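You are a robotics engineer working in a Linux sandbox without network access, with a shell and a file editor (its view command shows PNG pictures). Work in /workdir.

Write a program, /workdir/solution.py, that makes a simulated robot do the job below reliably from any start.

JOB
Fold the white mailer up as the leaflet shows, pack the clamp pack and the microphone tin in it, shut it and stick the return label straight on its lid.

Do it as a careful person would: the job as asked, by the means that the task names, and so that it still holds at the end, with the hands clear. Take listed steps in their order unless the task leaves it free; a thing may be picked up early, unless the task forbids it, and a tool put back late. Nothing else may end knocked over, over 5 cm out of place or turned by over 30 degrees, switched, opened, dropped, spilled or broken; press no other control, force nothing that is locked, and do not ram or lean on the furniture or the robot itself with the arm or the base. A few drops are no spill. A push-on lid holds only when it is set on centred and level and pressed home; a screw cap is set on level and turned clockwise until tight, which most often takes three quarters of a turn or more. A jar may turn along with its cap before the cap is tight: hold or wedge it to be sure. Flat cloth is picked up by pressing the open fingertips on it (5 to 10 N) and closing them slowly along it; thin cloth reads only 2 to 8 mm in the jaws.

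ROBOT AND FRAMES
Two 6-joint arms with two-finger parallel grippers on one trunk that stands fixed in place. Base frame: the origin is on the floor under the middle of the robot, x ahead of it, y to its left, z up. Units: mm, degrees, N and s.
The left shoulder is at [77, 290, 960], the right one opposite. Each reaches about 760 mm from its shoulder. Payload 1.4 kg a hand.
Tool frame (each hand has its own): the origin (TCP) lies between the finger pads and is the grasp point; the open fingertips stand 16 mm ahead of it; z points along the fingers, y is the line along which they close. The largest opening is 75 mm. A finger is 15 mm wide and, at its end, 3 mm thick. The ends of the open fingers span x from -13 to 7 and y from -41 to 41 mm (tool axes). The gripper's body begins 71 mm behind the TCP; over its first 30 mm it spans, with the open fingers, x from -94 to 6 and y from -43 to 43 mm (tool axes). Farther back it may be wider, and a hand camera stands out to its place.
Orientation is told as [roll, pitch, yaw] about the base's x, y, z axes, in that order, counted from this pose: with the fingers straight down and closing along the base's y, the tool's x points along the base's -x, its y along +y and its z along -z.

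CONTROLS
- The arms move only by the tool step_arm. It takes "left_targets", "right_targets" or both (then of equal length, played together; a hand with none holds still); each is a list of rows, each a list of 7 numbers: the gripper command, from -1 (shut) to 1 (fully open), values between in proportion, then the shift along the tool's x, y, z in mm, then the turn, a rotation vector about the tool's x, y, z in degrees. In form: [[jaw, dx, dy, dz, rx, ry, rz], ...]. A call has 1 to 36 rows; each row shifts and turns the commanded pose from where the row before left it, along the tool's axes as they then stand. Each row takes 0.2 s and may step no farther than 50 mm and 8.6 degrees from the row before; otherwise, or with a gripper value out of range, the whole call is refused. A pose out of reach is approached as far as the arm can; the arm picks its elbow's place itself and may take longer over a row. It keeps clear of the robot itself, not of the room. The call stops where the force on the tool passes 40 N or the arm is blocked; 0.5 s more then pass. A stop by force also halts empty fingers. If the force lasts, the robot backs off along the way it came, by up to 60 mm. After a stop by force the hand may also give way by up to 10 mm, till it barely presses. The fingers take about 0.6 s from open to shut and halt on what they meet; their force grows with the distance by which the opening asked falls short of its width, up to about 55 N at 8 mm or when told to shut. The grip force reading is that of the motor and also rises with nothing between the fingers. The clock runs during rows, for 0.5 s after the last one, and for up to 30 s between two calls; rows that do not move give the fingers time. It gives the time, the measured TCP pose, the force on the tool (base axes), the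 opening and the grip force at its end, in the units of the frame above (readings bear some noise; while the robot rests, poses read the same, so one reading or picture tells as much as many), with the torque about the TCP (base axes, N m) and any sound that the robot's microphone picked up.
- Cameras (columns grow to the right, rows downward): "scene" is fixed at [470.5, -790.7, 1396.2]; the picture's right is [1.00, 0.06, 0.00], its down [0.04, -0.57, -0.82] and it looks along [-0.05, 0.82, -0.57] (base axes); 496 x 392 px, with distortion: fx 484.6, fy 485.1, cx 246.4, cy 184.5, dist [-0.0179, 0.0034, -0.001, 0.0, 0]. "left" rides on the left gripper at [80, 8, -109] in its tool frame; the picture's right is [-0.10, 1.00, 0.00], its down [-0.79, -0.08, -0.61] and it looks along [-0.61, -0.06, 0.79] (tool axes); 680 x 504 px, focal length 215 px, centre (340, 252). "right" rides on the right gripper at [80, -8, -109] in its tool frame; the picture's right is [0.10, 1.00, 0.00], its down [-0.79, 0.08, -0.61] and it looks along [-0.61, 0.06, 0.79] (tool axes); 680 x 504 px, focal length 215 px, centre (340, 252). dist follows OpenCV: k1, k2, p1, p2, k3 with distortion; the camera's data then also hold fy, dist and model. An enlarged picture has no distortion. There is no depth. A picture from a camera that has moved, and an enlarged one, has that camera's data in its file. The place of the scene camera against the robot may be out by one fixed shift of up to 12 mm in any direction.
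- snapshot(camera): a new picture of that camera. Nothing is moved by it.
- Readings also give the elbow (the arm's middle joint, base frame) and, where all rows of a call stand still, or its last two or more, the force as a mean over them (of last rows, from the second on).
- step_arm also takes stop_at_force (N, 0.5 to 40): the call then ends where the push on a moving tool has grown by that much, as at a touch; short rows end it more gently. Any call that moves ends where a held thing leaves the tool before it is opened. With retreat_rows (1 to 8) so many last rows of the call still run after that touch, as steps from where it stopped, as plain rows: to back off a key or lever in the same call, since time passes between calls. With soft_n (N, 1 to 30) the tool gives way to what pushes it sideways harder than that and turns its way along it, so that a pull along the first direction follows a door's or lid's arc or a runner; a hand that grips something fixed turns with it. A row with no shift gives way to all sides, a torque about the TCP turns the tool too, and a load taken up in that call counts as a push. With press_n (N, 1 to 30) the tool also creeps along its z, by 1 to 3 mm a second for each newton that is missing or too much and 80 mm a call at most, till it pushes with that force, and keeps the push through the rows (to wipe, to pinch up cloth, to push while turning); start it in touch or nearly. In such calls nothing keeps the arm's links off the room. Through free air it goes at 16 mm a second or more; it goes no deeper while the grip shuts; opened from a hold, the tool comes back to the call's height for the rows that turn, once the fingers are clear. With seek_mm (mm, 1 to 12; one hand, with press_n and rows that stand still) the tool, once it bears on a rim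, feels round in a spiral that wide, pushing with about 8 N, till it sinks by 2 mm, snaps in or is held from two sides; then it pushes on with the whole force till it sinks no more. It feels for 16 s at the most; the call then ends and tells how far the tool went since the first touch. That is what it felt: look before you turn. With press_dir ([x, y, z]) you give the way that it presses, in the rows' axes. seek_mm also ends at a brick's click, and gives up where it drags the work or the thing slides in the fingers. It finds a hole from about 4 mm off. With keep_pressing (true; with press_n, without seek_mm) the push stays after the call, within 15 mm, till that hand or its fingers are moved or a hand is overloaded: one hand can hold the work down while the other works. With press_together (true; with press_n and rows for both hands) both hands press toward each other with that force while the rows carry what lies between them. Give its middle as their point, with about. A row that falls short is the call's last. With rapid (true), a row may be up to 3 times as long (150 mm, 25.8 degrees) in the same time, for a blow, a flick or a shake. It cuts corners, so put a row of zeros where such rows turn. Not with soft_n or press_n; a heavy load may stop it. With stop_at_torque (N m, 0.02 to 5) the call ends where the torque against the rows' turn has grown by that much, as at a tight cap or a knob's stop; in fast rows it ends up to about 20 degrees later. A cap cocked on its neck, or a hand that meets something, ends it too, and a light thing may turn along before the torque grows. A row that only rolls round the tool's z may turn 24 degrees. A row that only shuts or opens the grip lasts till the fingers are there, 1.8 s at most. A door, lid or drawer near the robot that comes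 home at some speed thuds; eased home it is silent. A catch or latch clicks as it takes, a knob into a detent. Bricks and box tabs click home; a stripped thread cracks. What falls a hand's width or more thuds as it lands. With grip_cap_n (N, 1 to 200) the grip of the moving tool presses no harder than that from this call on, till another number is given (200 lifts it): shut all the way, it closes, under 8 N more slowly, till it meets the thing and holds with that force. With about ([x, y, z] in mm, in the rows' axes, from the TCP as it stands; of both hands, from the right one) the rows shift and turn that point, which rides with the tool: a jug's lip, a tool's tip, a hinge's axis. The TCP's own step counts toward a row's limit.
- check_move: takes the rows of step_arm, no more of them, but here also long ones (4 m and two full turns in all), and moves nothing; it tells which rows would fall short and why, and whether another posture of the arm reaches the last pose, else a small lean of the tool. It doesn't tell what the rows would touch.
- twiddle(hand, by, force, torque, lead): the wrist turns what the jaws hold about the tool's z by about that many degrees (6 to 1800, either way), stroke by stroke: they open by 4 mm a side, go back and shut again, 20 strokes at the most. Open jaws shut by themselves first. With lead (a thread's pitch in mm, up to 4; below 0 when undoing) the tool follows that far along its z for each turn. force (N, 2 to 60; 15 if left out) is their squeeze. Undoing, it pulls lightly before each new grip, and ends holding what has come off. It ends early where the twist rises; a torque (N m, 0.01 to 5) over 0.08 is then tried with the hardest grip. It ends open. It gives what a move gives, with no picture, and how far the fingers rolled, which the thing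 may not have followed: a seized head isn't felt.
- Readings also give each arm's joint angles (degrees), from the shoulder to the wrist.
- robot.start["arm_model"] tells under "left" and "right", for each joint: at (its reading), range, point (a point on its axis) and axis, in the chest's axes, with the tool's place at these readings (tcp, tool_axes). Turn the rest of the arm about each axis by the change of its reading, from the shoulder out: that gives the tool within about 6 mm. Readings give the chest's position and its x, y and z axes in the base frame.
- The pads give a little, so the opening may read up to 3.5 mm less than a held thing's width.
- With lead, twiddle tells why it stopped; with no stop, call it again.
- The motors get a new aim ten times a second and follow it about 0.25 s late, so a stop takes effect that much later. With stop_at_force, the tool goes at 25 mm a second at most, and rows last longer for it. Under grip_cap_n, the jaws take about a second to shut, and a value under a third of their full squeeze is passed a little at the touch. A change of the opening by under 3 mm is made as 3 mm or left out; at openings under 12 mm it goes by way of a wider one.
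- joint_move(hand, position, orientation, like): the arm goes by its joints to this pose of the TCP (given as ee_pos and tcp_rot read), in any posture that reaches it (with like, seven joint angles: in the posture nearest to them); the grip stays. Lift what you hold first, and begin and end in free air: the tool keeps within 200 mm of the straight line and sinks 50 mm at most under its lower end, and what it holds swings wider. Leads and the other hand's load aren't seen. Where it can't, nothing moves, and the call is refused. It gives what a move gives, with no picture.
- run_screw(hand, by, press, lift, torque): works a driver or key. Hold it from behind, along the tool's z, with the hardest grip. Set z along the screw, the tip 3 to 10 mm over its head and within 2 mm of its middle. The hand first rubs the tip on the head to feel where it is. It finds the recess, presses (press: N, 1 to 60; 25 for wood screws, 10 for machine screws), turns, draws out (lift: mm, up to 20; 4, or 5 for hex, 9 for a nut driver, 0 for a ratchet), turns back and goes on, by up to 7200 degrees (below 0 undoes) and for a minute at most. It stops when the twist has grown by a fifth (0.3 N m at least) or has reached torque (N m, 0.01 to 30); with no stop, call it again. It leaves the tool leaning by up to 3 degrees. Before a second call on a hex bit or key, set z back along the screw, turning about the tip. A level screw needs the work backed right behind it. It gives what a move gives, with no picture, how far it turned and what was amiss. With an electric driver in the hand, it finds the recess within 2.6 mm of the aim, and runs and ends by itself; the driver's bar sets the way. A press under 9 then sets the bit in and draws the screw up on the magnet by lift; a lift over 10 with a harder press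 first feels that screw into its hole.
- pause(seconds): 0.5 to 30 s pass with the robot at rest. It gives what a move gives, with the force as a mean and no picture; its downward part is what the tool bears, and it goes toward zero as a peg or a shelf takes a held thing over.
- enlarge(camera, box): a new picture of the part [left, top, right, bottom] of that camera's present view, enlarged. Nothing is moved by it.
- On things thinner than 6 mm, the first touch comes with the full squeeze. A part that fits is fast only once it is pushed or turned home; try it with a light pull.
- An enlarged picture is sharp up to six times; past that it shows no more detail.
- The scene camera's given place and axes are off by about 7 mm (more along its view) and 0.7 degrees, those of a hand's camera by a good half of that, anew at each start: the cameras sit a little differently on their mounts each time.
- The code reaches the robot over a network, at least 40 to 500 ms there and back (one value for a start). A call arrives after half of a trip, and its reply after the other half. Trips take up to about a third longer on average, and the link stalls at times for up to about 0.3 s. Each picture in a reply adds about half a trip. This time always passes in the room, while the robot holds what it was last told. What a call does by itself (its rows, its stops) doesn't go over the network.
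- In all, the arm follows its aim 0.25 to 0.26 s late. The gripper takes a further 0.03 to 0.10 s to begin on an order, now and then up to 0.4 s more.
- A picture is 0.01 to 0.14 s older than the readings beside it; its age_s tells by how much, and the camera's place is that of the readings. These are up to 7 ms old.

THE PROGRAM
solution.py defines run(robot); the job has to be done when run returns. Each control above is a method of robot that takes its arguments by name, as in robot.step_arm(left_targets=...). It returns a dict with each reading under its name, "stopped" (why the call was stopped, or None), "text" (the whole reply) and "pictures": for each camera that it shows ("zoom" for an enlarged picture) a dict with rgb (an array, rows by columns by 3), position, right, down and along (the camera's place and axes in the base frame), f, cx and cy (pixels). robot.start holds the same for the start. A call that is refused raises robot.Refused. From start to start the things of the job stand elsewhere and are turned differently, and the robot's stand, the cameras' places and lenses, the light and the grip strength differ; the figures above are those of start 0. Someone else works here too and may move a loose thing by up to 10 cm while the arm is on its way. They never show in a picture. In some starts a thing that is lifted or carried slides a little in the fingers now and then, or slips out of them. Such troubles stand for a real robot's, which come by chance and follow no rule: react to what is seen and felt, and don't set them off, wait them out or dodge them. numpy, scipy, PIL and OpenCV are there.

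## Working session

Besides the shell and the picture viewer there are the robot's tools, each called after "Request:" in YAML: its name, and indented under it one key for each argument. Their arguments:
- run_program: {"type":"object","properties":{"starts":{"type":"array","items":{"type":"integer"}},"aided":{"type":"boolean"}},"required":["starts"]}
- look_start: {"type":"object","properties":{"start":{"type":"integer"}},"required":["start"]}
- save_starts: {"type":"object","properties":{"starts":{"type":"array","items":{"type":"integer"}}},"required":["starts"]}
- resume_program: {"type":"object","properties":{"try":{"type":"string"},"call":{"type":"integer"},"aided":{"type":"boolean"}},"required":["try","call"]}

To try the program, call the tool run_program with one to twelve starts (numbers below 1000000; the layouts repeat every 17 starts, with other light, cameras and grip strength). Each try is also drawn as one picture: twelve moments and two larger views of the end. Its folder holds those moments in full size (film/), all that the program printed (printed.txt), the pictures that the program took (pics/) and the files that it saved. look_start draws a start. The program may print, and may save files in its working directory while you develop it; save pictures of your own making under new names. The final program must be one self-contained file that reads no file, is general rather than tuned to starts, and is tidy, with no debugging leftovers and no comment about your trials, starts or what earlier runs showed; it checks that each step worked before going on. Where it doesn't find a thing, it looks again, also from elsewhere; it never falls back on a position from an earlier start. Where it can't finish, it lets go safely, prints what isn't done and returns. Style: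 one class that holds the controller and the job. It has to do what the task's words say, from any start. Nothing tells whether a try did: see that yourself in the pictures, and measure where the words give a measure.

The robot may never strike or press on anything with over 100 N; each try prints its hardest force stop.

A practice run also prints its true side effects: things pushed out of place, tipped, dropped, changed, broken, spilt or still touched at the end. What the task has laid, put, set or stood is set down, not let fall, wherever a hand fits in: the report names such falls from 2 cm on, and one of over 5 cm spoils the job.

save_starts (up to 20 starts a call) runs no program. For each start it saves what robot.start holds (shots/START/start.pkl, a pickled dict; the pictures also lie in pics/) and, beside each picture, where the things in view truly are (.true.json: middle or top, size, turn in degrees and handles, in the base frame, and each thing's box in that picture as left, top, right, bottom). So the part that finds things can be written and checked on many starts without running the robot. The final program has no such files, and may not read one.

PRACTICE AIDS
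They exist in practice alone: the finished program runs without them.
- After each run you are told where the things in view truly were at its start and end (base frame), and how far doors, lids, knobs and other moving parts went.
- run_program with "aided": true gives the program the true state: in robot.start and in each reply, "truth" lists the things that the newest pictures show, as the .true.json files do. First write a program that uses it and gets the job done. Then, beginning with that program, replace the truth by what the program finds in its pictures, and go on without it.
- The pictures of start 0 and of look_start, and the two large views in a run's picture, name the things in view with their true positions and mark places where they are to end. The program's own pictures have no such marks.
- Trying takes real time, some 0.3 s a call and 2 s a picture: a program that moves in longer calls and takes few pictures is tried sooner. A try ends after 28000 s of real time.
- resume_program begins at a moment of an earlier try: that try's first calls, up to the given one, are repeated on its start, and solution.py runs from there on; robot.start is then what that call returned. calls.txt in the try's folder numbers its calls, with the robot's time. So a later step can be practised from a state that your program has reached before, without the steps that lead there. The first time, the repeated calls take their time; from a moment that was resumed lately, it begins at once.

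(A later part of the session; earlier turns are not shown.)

```bash
cd /workdir; ls; wc -l dev/*.py | tail -30
```

```text
bench
dev
dev083
dev084
dry.py
ed.py
hist.py
hs.py
jd.py
lg.py
mk.py
out.sh
pics
runs
shots
show.py
solution.py
start0
sumr.py
tmp
tr.py
    11 dev/e37.py
     9 dev/e38.py
     8 dev/e39.py
    12 dev/e4.py
     3 dev/e40.py
    11 dev/e41.py
    19 dev/e42.py
    19 dev/e43.py
     3 dev/e44.py
     5 dev/e44d.py
    20 dev/e5.py
    33 dev/e6.py
    17 dev/e7.py
    20 dev/e8.py
    20 dev/e9.py
   195 dev/fit.py
    68 dev/flat.py
   428 dev/fold.py
   402 dev/fold_076.py
   402 dev/fold_078.py
   399 dev/fold_firm.py
   256 dev/fold_q.py
   273 dev/fold_q5.py
   228 dev/fold_w.py
   405 dev/job.py
    44 dev/kin.py
   125 dev/plan.py
    82 dev/see.py
    65 dev/things.py
  4767 total
```

```bash
cd /workdir; cat dev/core.py
```

```text
import re
from contextlib import suppress
from functools import partial
from itertools import islice, product

import numpy as np
import cv2
from scipy.ndimage import distance_transform_edt
from scipy.optimize import least_squares
from scipy.spatial.transform import Rotation

HANDS = ('left', 'right')
SIDE = {'left': 1, 'right': -1}
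OTHER = {'left': 'right', 'right': 'left'}
JOINTS = [0, 1, 3, 4, 5, 6]
DOWN = np.diag([-1.0, 1.0, -1.0])
TIP = np.array([1.0, 0.0, 16.0])
STIFFNESS = np.array([80.0, 80.0, 80.0, 10.0, 10.0, 10.0])
TABLE = 740.0
CARD = 3.0
OPEN = 75.0
LID_TOP = 58.0
THING_TOP = 760.5
LABEL_TOP = 815.5
PACKING_LEAN = 29.0
TUCK_JAW = 68.0
HALF_OUTLINE = [(260.3, 0), (260.3, 46), (258.8, 53.5), (254, 61.2), (246.5, 66.1), (239, 67.6), (210, 67.6), (209.5, 73.1),
                (202.5, 73.2), (185.5, 120.4), (154.2, 120.4), (141.4, 112.6), (130.8, 104.6), (122.1, 96.1), (116, 87.3),
                (113, 80.2), (107, 81.3), (105.6, 102.7), (91.3, 127.6), (59.2, 127.7), (55, 123.6), (53.3, 123.6), (53.3, 141.4),
                (49.1, 141.8), (45.9, 202.5), (10.3, 202.5), (7.8, 205.6), (-7.8, 205.6), (-10.3, 202.5), (-45.9, 202.5),
                (-49.1, 141.8), (-53.3, 141.4), (-53.3, 123.6), (-55, 123.6), (-59.2, 127.7), (-91.3, 127.6), (-105.6, 102.7),
                (-107, 81.3), (-109, 80.8), (-109, 11), (-103.4, 9.4), (-99.4, 5.4), (-98, 0)]
OUTLINE = np.array(HALF_OUTLINE + [(u, -v) for u, v in HALF_OUTLINE[-2:0:-1]])

UP = np.array([0.0, 0.0, 1.0])
CELL = 3.0
MAP = np.stack(np.meshgrid(np.arange(60, 820, CELL), np.arange(-570, 571, CELL), TABLE, indexing='ij'), -1)[:, :, 0]

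# The panels of the blank, lying flat: u runs from the front wall to the lid and v to the left.
# name: (the panel that it hangs on, a point of its crease, the way it extends from there, its outline)
PANELS = {
    'base': (None, (0, 0), (0, 0), [(51.4, 83.3), (-51.4, 83.3), (-51.4, -83.3), (51.4, -83.3)]),
    'front': ('base', (-51.4, 0), (-1, 0), [(-51.4, 80.8), (-109, 80.8), (-109, -80.8), (-51.4, -80.8)]),
    'back': ('base', (51.4, 0), (1, 0), [(108.6, 80.8), (51.4, 80.8), (51.4, -80.8), (108.6, -80.8)]),
    'lid': ('back', (108.6, 0), (1, 0), [(208.5, 73.1), (108.6, 73.1), (108.6, -73.1), (208.5, -73.1)]),
    'flap': ('lid', (208.5, 0), (1, 0), [(260.3, 46), (254, 61.2), (239, 67.6), (208.5, 67.6), (208.5, -67.6), (239, -67.6),
                                         (254, -61.2), (260.3, -46)])}
for hand, side in SIDE.items():
    for name, parent, crease, outline in (
            ('front ear', 'front', 80, [(-55, 80), (-55, 124), (-59.2, 127.7), (-91.3, 127.6), (-105.6, 102.7), (-107, 80)]),
            ('back ear', 'back', 80, [(107, 80), (105.6, 102.7), (91.3, 127.6), (59.2, 127.7), (55, 124), (55, 80)]),
            ('outer', 'base', 83.3, [(53.3, 83.3), (53.3, 140.3), (-53.3, 140.3), (-53.3, 83.3)]),
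            ('top', hand + ' outer', 140.3, [(49.1, 140.3), (49.1, 147.1), (-49.1, 147.1), (-49.1, 140.3)]),
            ('inner', hand + ' top', 147.1, [(49, 147.1), (45.9, 202.5), (-45.9, 202.5), (-49, 147.1)]),
            ('wing', 'lid', 71.7, [(203, 71.7), (185.5, 120.4), (154.2, 120.4), (130.8, 104.6), (116, 87.3), (110, 71.7)])):
        PANELS[hand + ' ' + name] = (parent, (0, side * crease), (0, side), [(u, side * v) for u, v in outline][::side])

# name: (its outline from above, the weights of red, green and blue that bring it out)
RECTANGLE = np.array([(1, 1), (-1, 1), (-1, -1), (1, -1)]) / 2
THINGS = {'clamp pack': (RECTANGLE * (56, 40), (1.6, 0, -1.6)),
          'microphone tin': (24 * np.array([(np.cos(a), np.sin(a)) for a in np.radians(range(0, 360, 10))]), (-5, 3, 2)),
          'return label': (RECTANGLE * (85, 60), (0, 0, 1.1))}


def turn(x=0.0, y=0.0, z=0.0):
    """The rotation matrix of a rotation vector in degrees."""
    return Rotation.from_rotvec([x, y, z], degrees=True).as_matrix()


def turn_of(R):
    """The rotation vector, in degrees, of a rotation matrix."""
    return Rotation.from_matrix(R).as_rotvec(degrees=True)


def unit(v):
    return np.asarray(v, float) / np.linalg.norm(v)


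class MailerJob:
    def __init__(self, robot):
        self.robot = robot
        self.state = robot.start
        self.arm = {h: self.read_arm(h) for h in HANDS}
        self.offset = {h: np.zeros(6) for h in HANDS}
        self.command = {h: self.reading(h) for h in HANDS}
        self.goal = {h: self.full(self.tip(h)) for h in HANDS}
        self.jaw = {h: self.state[h + '_grip_width'] for h in HANDS}
        self.given_mount = {}
        for h in HANDS:
            p, R = self.reading(h)
            cp, cR = self.given_camera(self.state['pictures'][h])
            self.given_mount[h] = (R.T @ (cp - p), R.T @ cR)
        self.mount = dict(self.given_mount)
        self.white, self.lens = {}, {}
        for camera, picture in self.state['pictures'].items():
            rgb = cv2.blur(picture['rgb'], (3, 3))
            self.white[camera] = np.median(rgb[rgb[..., 2] >= np.percentile(rgb[..., 2], 97)], axis=0).astype(np.float32)
            self.lens[camera] = dict(zip('pR', self.given_camera(picture)), size=np.array(rgb.shape[1::-1]),
                                     **{key: picture[key] for key in ('f', 'cx', 'cy')})
        self.box_p, self.box_R = np.zeros(3), np.eye(3)
        self.angle = dict.fromkeys(PANELS, 0.0)
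        self.rim = self.blank_edges()
        self.carries = np.array([[self.hangs_on(b, a) for b in PANELS] for a in PANELS])
        self.grips = {}
        self.clicks = 0
        self.adrift = set()
        self.views = []
        self.room = None

    def call(self, control, **arguments):
        try:
            reply = getattr(self.robot, control)(**arguments)
        except self.robot.Refused as refusal:
            raise RuntimeError(str(refusal))
        self.clicks += 'click' in reply['text']
        return reply

    # ---------------------------------------------------------------- kinematics

    def read_arm(self, hand):
        model = self.state['arm_model'][hand]
        chest = np.array(self.state['chest position'])
        axis = np.array([unit(a) for a in np.array(model['axis'])[JOINTS]])
        low, high = np.array(model['range'])[JOINTS].T
        return dict(at=np.array(model['at'])[JOINTS], low=low, high=high, axis=axis,
                    point=np.array(model['point'])[JOINTS] + chest,
                    cross=np.array([np.cross(np.eye(3), a) for a in axis]), tcp=np.array(model['tcp']) + chest,
                    tool=Rotation.from_matrix(np.array(model['tool_axes']).T).as_matrix())

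    def chain(self, hand, q):
        """The TCP's pose and the joints' points and axes at these joint angles."""
        arm = self.arm[hand]
        R, t = np.eye(3), np.zeros(3)
        points, axes = [], []
        for K, a, p, d in zip(arm['cross'], arm['axis'], arm['point'], np.radians(q - arm['at'])):
            points.append(R @ p + t)
            axes.append(R @ a)
            M = np.eye(3) + np.sin(d) * K + (1 - np.cos(d)) * K @ K
            t = t + R @ (p - M @ p)
            R = R @ M
        return R @ arm['tcp'] + t, R @ arm['tool'], np.array(points), np.array(axes)

    def solve(self, hand, p, R, q):
        """Joint angles near q for a TCP pose, and by how many mm the pose is missed."""
        arm = self.arm[hand]
        for _ in range(60):
            pq, Rq, points, axes = self.chain(hand, q)
            e = np.r_[p - pq, 150 * np.radians(turn_of(R @ Rq.T))]
            miss = np.linalg.norm(e)
            if miss < 0.05:
                break
            J = np.hstack([np.cross(axes, pq - points), 150 * axes]).T
            dq = np.degrees(J.T @ np.linalg.solve(J @ J.T + (20 + miss) * np.eye(6), e))
            new = np.clip(q + dq * min(1, 25 / np.abs(dq).max()), arm['low'], arm['high'])
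            if np.abs(new - q).max() < 0.005:
                break
            q = new
        return q, miss

    def margin(self, hand, q):
        return min((q - self.arm[hand]['low']).min(), (self.arm[hand]['high'] - q).min())

    def joints(self, hand):
        return np.array(self.state[hand + '_joint angles'])[JOINTS]

    def reading(self, hand):
        R = Rotation.from_euler('xyz', self.state[hand + '_tcp_rot'], degrees=True).as_matrix() @ DOWN
        return np.array(self.state[hand + '_ee_pos']), R

    def corrected(self, hand, p, R, q, offset):
        """The true TCP pose that belongs to a pose and joint angles as they are read."""
        p0, R0 = self.chain(hand, q)[:2]
        p1, R1 = self.chain(hand, q + offset)[:2]
        return p + p1 - p0, R1 @ R0.T @ R

    def tip(self, hand):
        """The true pose of the point between the fingertips."""
        p, R = self.corrected(hand, *self.reading(hand), self.joints(hand), self.offset[hand])
        return p + R @ TIP, R

    # ---------------------------------------------------------------- motion

    def track(self, hand, poses, step, swing):
        """The TCP commands, row by row, that take the fingertips through these true poses, or None.

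        A pose is a place and an orientation; the force and torque that the tips are to exert and the opening may follow.
        """
        p0, R0, W0 = self.goal[hand]
        jaw0 = self.jaw[hand]
        q = self.joints(hand) + self.offset[hand]
        out = []
        for pose in poses:
            p1, R1, W1 = self.full(pose)
            jaw1 = pose[3] if len(pose) > 3 else jaw0
            w = turn_of(R0.T @ R1)
            rows = np.linalg.norm(w) / swing + np.linalg.norm(W1 - W0) / 5
            n = max(1, int(np.ceil(max(rows, np.linalg.norm(p1 - p0) / step))))
            for s in np.arange(1, n + 1) / n:
                p, R, W = p0 + s * (p1 - p0), R0 @ turn(*(s * w)), W0 + s * (W1 - W0)
                q, miss = self.solve(hand, p - R @ TIP, R, q)
                points, axes = self.chain(hand, q)[2:]
                torques = np.cross(axes, (p - points) / 1000) @ W[:3] + axes @ W[3:]
                aim = q - self.offset[hand] + np.degrees(torques / STIFFNESS)
                if miss > 1.0 or self.margin(hand, aim) < 1.0:
                    return None
                out.append((*self.chain(hand, aim)[:2], jaw0 + s * (jaw1 - jaw0)))
            p0, R0, W0, jaw0 = p1, R1, W1, jaw1
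        return out

    @staticmethod
    def full(pose):
        load = pose[2] if len(pose) > 2 else []
        return np.array(pose[0], float), pose[1], np.r_[load, np.zeros(6 - len(load))]

    def rows(self, aims, longest=1):
        """The rows that take the hands' commands through a list of aims, and for each row the aim that it leads to."""
        rows, index, command = {h: [] for h in aims[0]}, [], dict(self.command)
        for k, aim in enumerate(aims):
            steps = {h: (p - command[h][0], turn_of(command[h][1].T @ R)) for h, (p, R, _) in aim.items()}
            parts = 1 + int(max(max(np.linalg.norm(d) / 48, np.linalg.norm(w) / 8.5) for d, w in steps.values()) / longest)
            for h, (d, w) in steps.items():
                for i in range(parts):
                    R = command[h][1] @ turn(*(w * i / parts))
                    row = np.r_[np.clip(aim[h][2] / 37.5 - 1, -1, 1), R.T @ d / parts, w / parts]
                    rows[h].append([round(float(x), 5) for x in row])
                command[h] = aim[h][:2]
            index += [k] * parts
        return rows, index

    def hindrance(self, hand, poses):
        """What keeps the hand from going through these poses; empty if nothing does."""
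        aims = self.track(hand, poses, 40, 8)
        if aims is None:
            return 'out of reach'
        rows = self.rows([{hand: aim} for aim in aims[::-1 - len(aims) // 36][::-1]], longest=100)[0]
        text = self.call('check_move', **{hand + '_targets': rows[hand]})['text']
        return text if 'short' in text else ''

    def reaches(self, hand, poses):
        return not self.hindrance(hand, poses)

    def off_body(self, hand, poses):
        """These poses, with the hand leaning away from the robot by as much as keeps it off the robot's body."""
        if any(min(p[0], p[0] - 130 * R[0, 2]) < 265 and p[2] < TABLE + 200 for p, R, *_ in poses):
            for lean in range(0, 19, 3):
                leaning = [(p, turn(y=lean) @ R, *more) for p, R, *more in poses]
                hindrance = self.hindrance(hand, leaning)
                if hindrance == 'out of reach':
                    break
                if 'body' not in hindrance:
                    if lean: self.log('   dodge', hand, lean)  # dev
                    return leaning
        return poses

    def move(self, left=None, right=None, jaw=None, step=30.0, swing=7.0, rest=0, **options):
        """Take the fingertips of one hand or both through lists of true poses; raises RuntimeError if they are stopped."""
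        self.jaw.update(jaw or {})
        paths = {h: self.off_body(h, poses) for h, poses in zip(HANDS, (left, right)) if poses is not None}
        tracks = {h: self.track(h, poses, step, swing) for h, poses in paths.items()}
        if any(t is None for t in tracks.values()):
            raise RuntimeError('a pose is out of reach')
        still = {h: (*self.command[h], self.jaw[h]) for h in HANDS}
        aims = [{h: t[min(k, len(t) - 1)] if t else still[h] for h, t in tracks.items()}
                for k in range(max(map(len, tracks.values())) + rest)]
        goals = {**self.goal, **{h: self.full(path[-1]) for h, path in paths.items() if path}}
        while aims:
            rows, index = self.rows(aims)
            done = index[36] if len(index) > 36 else len(aims)
            self.state = self.call('step_arm', **{h + '_targets': r[:np.searchsorted(index, done)] for h, r in rows.items()}, **options)
            stop = self.state['stopped'] or ''.join(re.findall('.*out of reach.*', self.state['text']))
            if not stop:
                for h, (p, R, width) in aims[done - 1].items():
                    self.command[h], self.jaw[h] = (p, R), width
                aims = aims[done:]
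                continue
            row = re.search(r'row (\d+)', stop)
            done = index[min(int(row.group(1)), len(index)) - 1] if row else 0
            short = re.search(r'short by ([\d.]+) mm and ([\d.]+) degrees', stop)
            near = not self.state['stopped'] and short and float(short.group(1)) < 12 and float(short.group(2)) < 7
            for h in HANDS if self.state['stopped'] else rows:
                self.command[h], self.goal[h] = aims[done][h][:2] if near else self.reading(h), self.full(self.tip(h))
                self.jaw[h] = aims[done].get(h, still[h])[2]
                self.adrift.add(h)
            if not near and 'left the tool' not in stop:
                raise RuntimeError(stop)
            aims = [{**still, **aim} for aim in aims[done + bool(near):]]
        self.goal = goals

    def anchor(self, hand):
        """After a stop the commanded pose is known only roughly; in free air, set it outright."""
        if hand in self.adrift:
            p, R = self.command[hand]
            with suppress(RuntimeError):
                self.state = self.call('joint_move', hand=hand, position=p.tolist(), like=list(self.state[hand + '_joint angles']),
                                       orientation=Rotation.from_matrix(R @ DOWN).as_euler('xyz', degrees=True).tolist())
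                self.adrift.discard(hand)

    def go(self, hand, *poses, jaw=None, **options):
        self.move(**{hand: list(poses)}, jaw=None if jaw is None else {hand: jaw}, **options)

    def settle(self, hand, p, R, within=1.0, tries=3):
        """Bring the fingertips to a pose, making up for the joints' friction."""
        for _ in range(tries):
            error = p - self.tip(hand)[0]
            if np.linalg.norm(error) < within:
                break
            self.go(hand, (self.goal[hand][0] + error, R, self.goal[hand][2]), rest=1)

    def guide(self, hand, poses):
        """Go from pose to pose, aiming beyond each by as much as the fingertips trailed at the last."""
        for p, *rest in poses:
            lag = np.clip(self.goal[hand][0] - self.tip(hand)[0], -18, 18)
            self.go(hand, (p + lag, *rest), step=7, rest=1)

    def touch(self, hand, p, R, load):
        """The end of a path that comes gently onto a surface at p and then leans on it with this load."""
        load = self.full((p, R, load))[2]
        way = unit(load[:3])
        return ([(p - d * way, R) for d in (14, 9, 6, 4, 2, 0)] + [(p, R, load * f / np.linalg.norm(load[:3])) for f in (1, 2, 3, 3)]
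                + [(p, R, load)])

    def width(self, hand):
        return self.state[hand + '_grip_width']

    def at(self, u, v, z):
        """The place in the room of a point in the mailer's frame, z above the table."""
        return self.box_p + self.box_R @ np.array([u, v, z], float)

    def local(self, p):
        return self.box_R.T @ (p - self.box_p)

    # ---------------------------------------------------------------- cameras

    @staticmethod
    def given_camera(picture):
        axes = np.c_[picture['right'], picture['down'], picture['along']]
        return np.array(picture['position']), Rotation.from_matrix(axes).as_matrix()

    def camera(self, hand):
        p, R = self.tip(hand)
        return p + R @ (self.mount[hand][0] - TIP), R @ self.mount[hand][1]

    def look(self, camera, box=None):
        """A new picture, with the camera's pose as well as it is known."""
        if box is None:
            reply = self.call('snapshot', camera=camera)
        else:
            reply = self.call('enlarge', camera=camera, box=[int(round(b)) for b in box])
        picture = dict(next(iter(reply['pictures'].values())), camera=camera)
        picture['p'], picture['R'] = self.given_camera(picture)
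        if camera != 'scene':
            picture['p'], picture['R'] = self.camera(camera)
        self.on_look(camera, picture, reply)
        return picture

    @staticmethod
    def project(picture, points):
        X = (np.asarray(points, float) - picture['p']) @ picture['R']
        return np.array([picture['cx'], picture['cy']]) + picture['f'] * X[..., :2] / np.maximum(X[..., 2:], 1.0)

    @staticmethod
    def sample(image, uv):
        uv = (uv - 0.5).astype(np.float32)
        return cv2.remap(image, uv[..., 0], uv[..., 1], cv2.INTER_LINEAR, borderMode=cv2.BORDER_CONSTANT,
                         borderValue=(np.nan,) * 4)

    @staticmethod
    def rim_points(outline, step=6.0):
        """Points along a closed outline, with their outward normals."""
        points, normals = [], []
        for a, b in zip(outline, np.roll(outline, -1, 0)):
            length = np.linalg.norm(b - a)
            if length >= 7:
                t = (b - a) / length
                n = max(1, int((length - 4) / step))
                for s in (np.arange(n) + 0.5) / n * (length - 4) + 2:
                    points.append(a + t * s)
                    normals.append([t[1], -t[0]])
        return np.array(points), np.array(normals)

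    def fit_blank(self, picture, reaches=(30, 20, 12, 6, 4, 3, 3)):
        """The pose of the flat blank in the camera's axes, from its outline, and the number of points that fit."""
        R, t = picture['R'].T @ self.box_R, picture['R'].T @ (self.box_p - picture['p'])
        rgb = cv2.GaussianBlur(picture['rgb'].astype(np.float32), (0, 0), 0.7)
        rim, normal = self.rim_points(OUTLINE)
        outward = np.c_[normal, np.zeros(len(rim))]
        f, centre = picture['f'], np.array([picture['cx'], picture['cy']])

        def pixel(X):
            return centre + f * X[:, :2] / np.maximum(X[:, 2:], 1.0)

        for reach in reaches:
            facing = (((-R.T @ t)[:2] - rim) * normal).sum(1) > 0
            P = np.c_[rim, np.where(facing, 0.0, CARD)]
            X = P @ R.T + t
            uv = pixel(X)
            n = (pixel(X + np.cross([0, 0, 1], outward) @ R.T) - uv) @ np.array([[0, -1], [1, 0]])
            n *= (np.sign(((pixel(X + outward @ R.T) - uv) * n).sum(1)) / (np.linalg.norm(n, axis=1) + 1e-9))[:, None]
            s = np.arange(-reach - 3, reach + 3.01, 0.5)
            strip = self.sample(rgb, uv[:, None] + s[None, :, None] * n[:, None])
            red, blue = strip[..., 0], strip[..., 2]
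            fall = np.nan_to_num(blue[:, 4:-8] - blue[:, 8:-4])
            inside, outside = blue[:, :-12], blue[:, 12:]
            valid = (outside < 0.5 * inside) & (outside < 0.62 * red[:, 12:]) & (inside > 0.55 * red[:, :-12]) & (inside > 50)
            k = (fall * valid * np.exp(-0.5 * (s[6:-6] / reach) ** 2)).argmax(1)
            i = np.arange(len(k))
            good = (fall[i, k] * valid[i, k] > 15) & (X[:, 2] > 20) & (k > 0) & (k < fall.shape[1] - 1)
            if good.sum() < 20:
                return R, t, 0
            k = np.clip(k, 1, fall.shape[1] - 2)
            a, b, c = fall[i, k - 1], fall[i, k], fall[i, k + 1]
            shift = s[6:-6][k] + 0.5 * np.clip(0.5 * (a - c) / np.minimum(a - 2 * b + c, -1e-3), -1, 1)
            seen, n, P = (uv + n * shift[:, None])[good], n[good], P[good]
            for _ in range(6):
                X = P @ R.T + t
                r = ((seen - pixel(X)) * n).sum(1)
                g = f * np.c_[n / X[:, 2:], -(n * X[:, :2]).sum(1) / X[:, 2] ** 2]
                J = np.c_[np.cross(X, g), g]
                w = 1 / (1 + (r / max(0.5, reach / 6)) ** 2)
                dx = np.linalg.solve(J.T @ (J * w[:, None]) + np.diag([1e3] * 3 + [1e-2] * 3), J.T @ (w * r))
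                M = Rotation.from_rotvec(dx[:3]).as_matrix()
                R, t = M @ R, M @ t + dx[3:]
        return R, t, int((np.abs(r) < 1).sum())

    # ---------------------------------------------------------------- calibration

    def stance(self, hand, p, lean=0.0, side=0.0, roll=0.0):
        """An orientation whose fingers lean away from the shoulder by `lean` and point to the left by `side`."""
        away = p - self.arm[hand]['point'][0]
        return turn(z=np.degrees(np.arctan2(away[1], away[0]))) @ turn(side, -lean) @ turn(z=roll) @ DOWN

    def park(self, hand):
        return np.array([250.0, 330.0 * SIDE[hand], 985.0]), DOWN

    def view_blank(self):
        """Views of the flat blank in many postures: the picture, the readings and the blank's pose in the camera's axes."""
        views = []
        middle = np.clip(self.box_p, [320, -40, TABLE], [440, 40, TABLE])
        for h, s in SIDE.items():
            for u, v, z, lean, side, roll in ((-20, 90, 130, 5, 0, 20), (10, 20, 120, 25, -15, -70), (0, 40, 90, 15, 20, -85),
                                              (0, 90, 100, 0, 0, 0), (30, 30, 130, 30, 0, 10), (30, 20, 90, 20, -15, 75),
                                              (20, 70, 110, 10, 15, 85), (0, 20, 80, 15, 0, 30)):
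                p = middle + [u, s * v, z]
                poses = ((p, self.stance(h, p, lean + more, s * side, s * roll)) for more in (0, 8, 16))
                pose = next((pose for pose in poses if self.reaches(h, [pose])), None)
                if pose:
                    self.go(h, pose, jaw=0, rest=1)
                    picture = self.look(h)
                    R, t, n = self.fit_blank(picture)
                    if n > 60:
                        views.append((picture, *self.reading(h), self.joints(h), R, t))
            self.go(h, self.park(h), step=40)
        return views

    def calibrate(self):
        """Find the joints' offsets, the hand cameras' mounts and the blank's pose from views of the blank, and map the table."""
        def errors(x, batches):
            out = [x[:24] * np.tile([1.5] * 3 + [0.6] * 3 + [0.2] * 3 + [1.5] * 3, 2), 0.02 * x[24:]]
            for h, y in zip(HANDS, (x[:12], x[12:24])):
                self.offset[h] = y[:6] + [0, 0, 0.7, -1.6, 0, 0]
                self.mount[h] = (self.given_mount[h][0] + y[6:9], turn(*y[9:]) @ self.given_mount[h][1])
            for (box_p, box_R, views), y in zip(batches, x[24:].reshape(-1, 3)):
                self.box_p, self.box_R = box_p + [y[0], y[1], 0], turn(z=y[2]) @ box_R
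                for picture, p, R, q, R_seen, t_seen in views:
                    h = picture['camera']
                    p, R = self.corrected(h, p, R, q, self.offset[h])
                    M = self.box_R @ R_seen.T @ (R @ self.mount[h][1]).T
                    out.append(np.r_[self.box_p - M @ R @ (self.mount[h][0] + self.mount[h][1] @ t_seen) - p, 3 * turn_of(M)])
                    picture['R'] = self.box_R @ R_seen.T
                    picture['p'] = self.box_p - picture['R'] @ t_seen
            return np.concatenate(out)

        known = dict(self.offset), dict(self.mount)
        views = self.view_blank()
        batches = self.views + [(self.box_p, self.box_R, views)]
        fit = least_squares(errors, np.zeros(24 + 3 * len(batches)), loss='soft_l1', f_scale=2.0, args=(batches,))
        misses = np.linalg.norm(errors(fit.x, batches)[len(fit.x):].reshape(-1, 6), axis=1)[-len(views):]
        self.log('calibrated on %d views to' % len(views), np.sort(misses)[-4:], fit.x[:24])
        fitting = [view for view, miss in zip(views, misses) if miss < 5]
        if min(sum(view[0]['camera'] == h for view in fitting) for h in HANDS) < 5:
            self.offset, self.mount = known
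            raise RuntimeError('the views of the blank do not agree')
        self.views.append((*batches[-1][:2], fitting))
        for h in HANDS:
            self.goal[h] = self.full(self.tip(h))
        self.survey([view[0] for view in fitting] + [self.look(h) for h in HANDS])

    def facing(self, fingers, camera):
        """The orientation with the fingers along one direction and the camera toward another (mailer's axes)."""
        z = unit(fingers)
        x = unit(camera - (camera @ z) * z)
        return self.box_R @ np.c_[x, np.cross(z, x), z]
```

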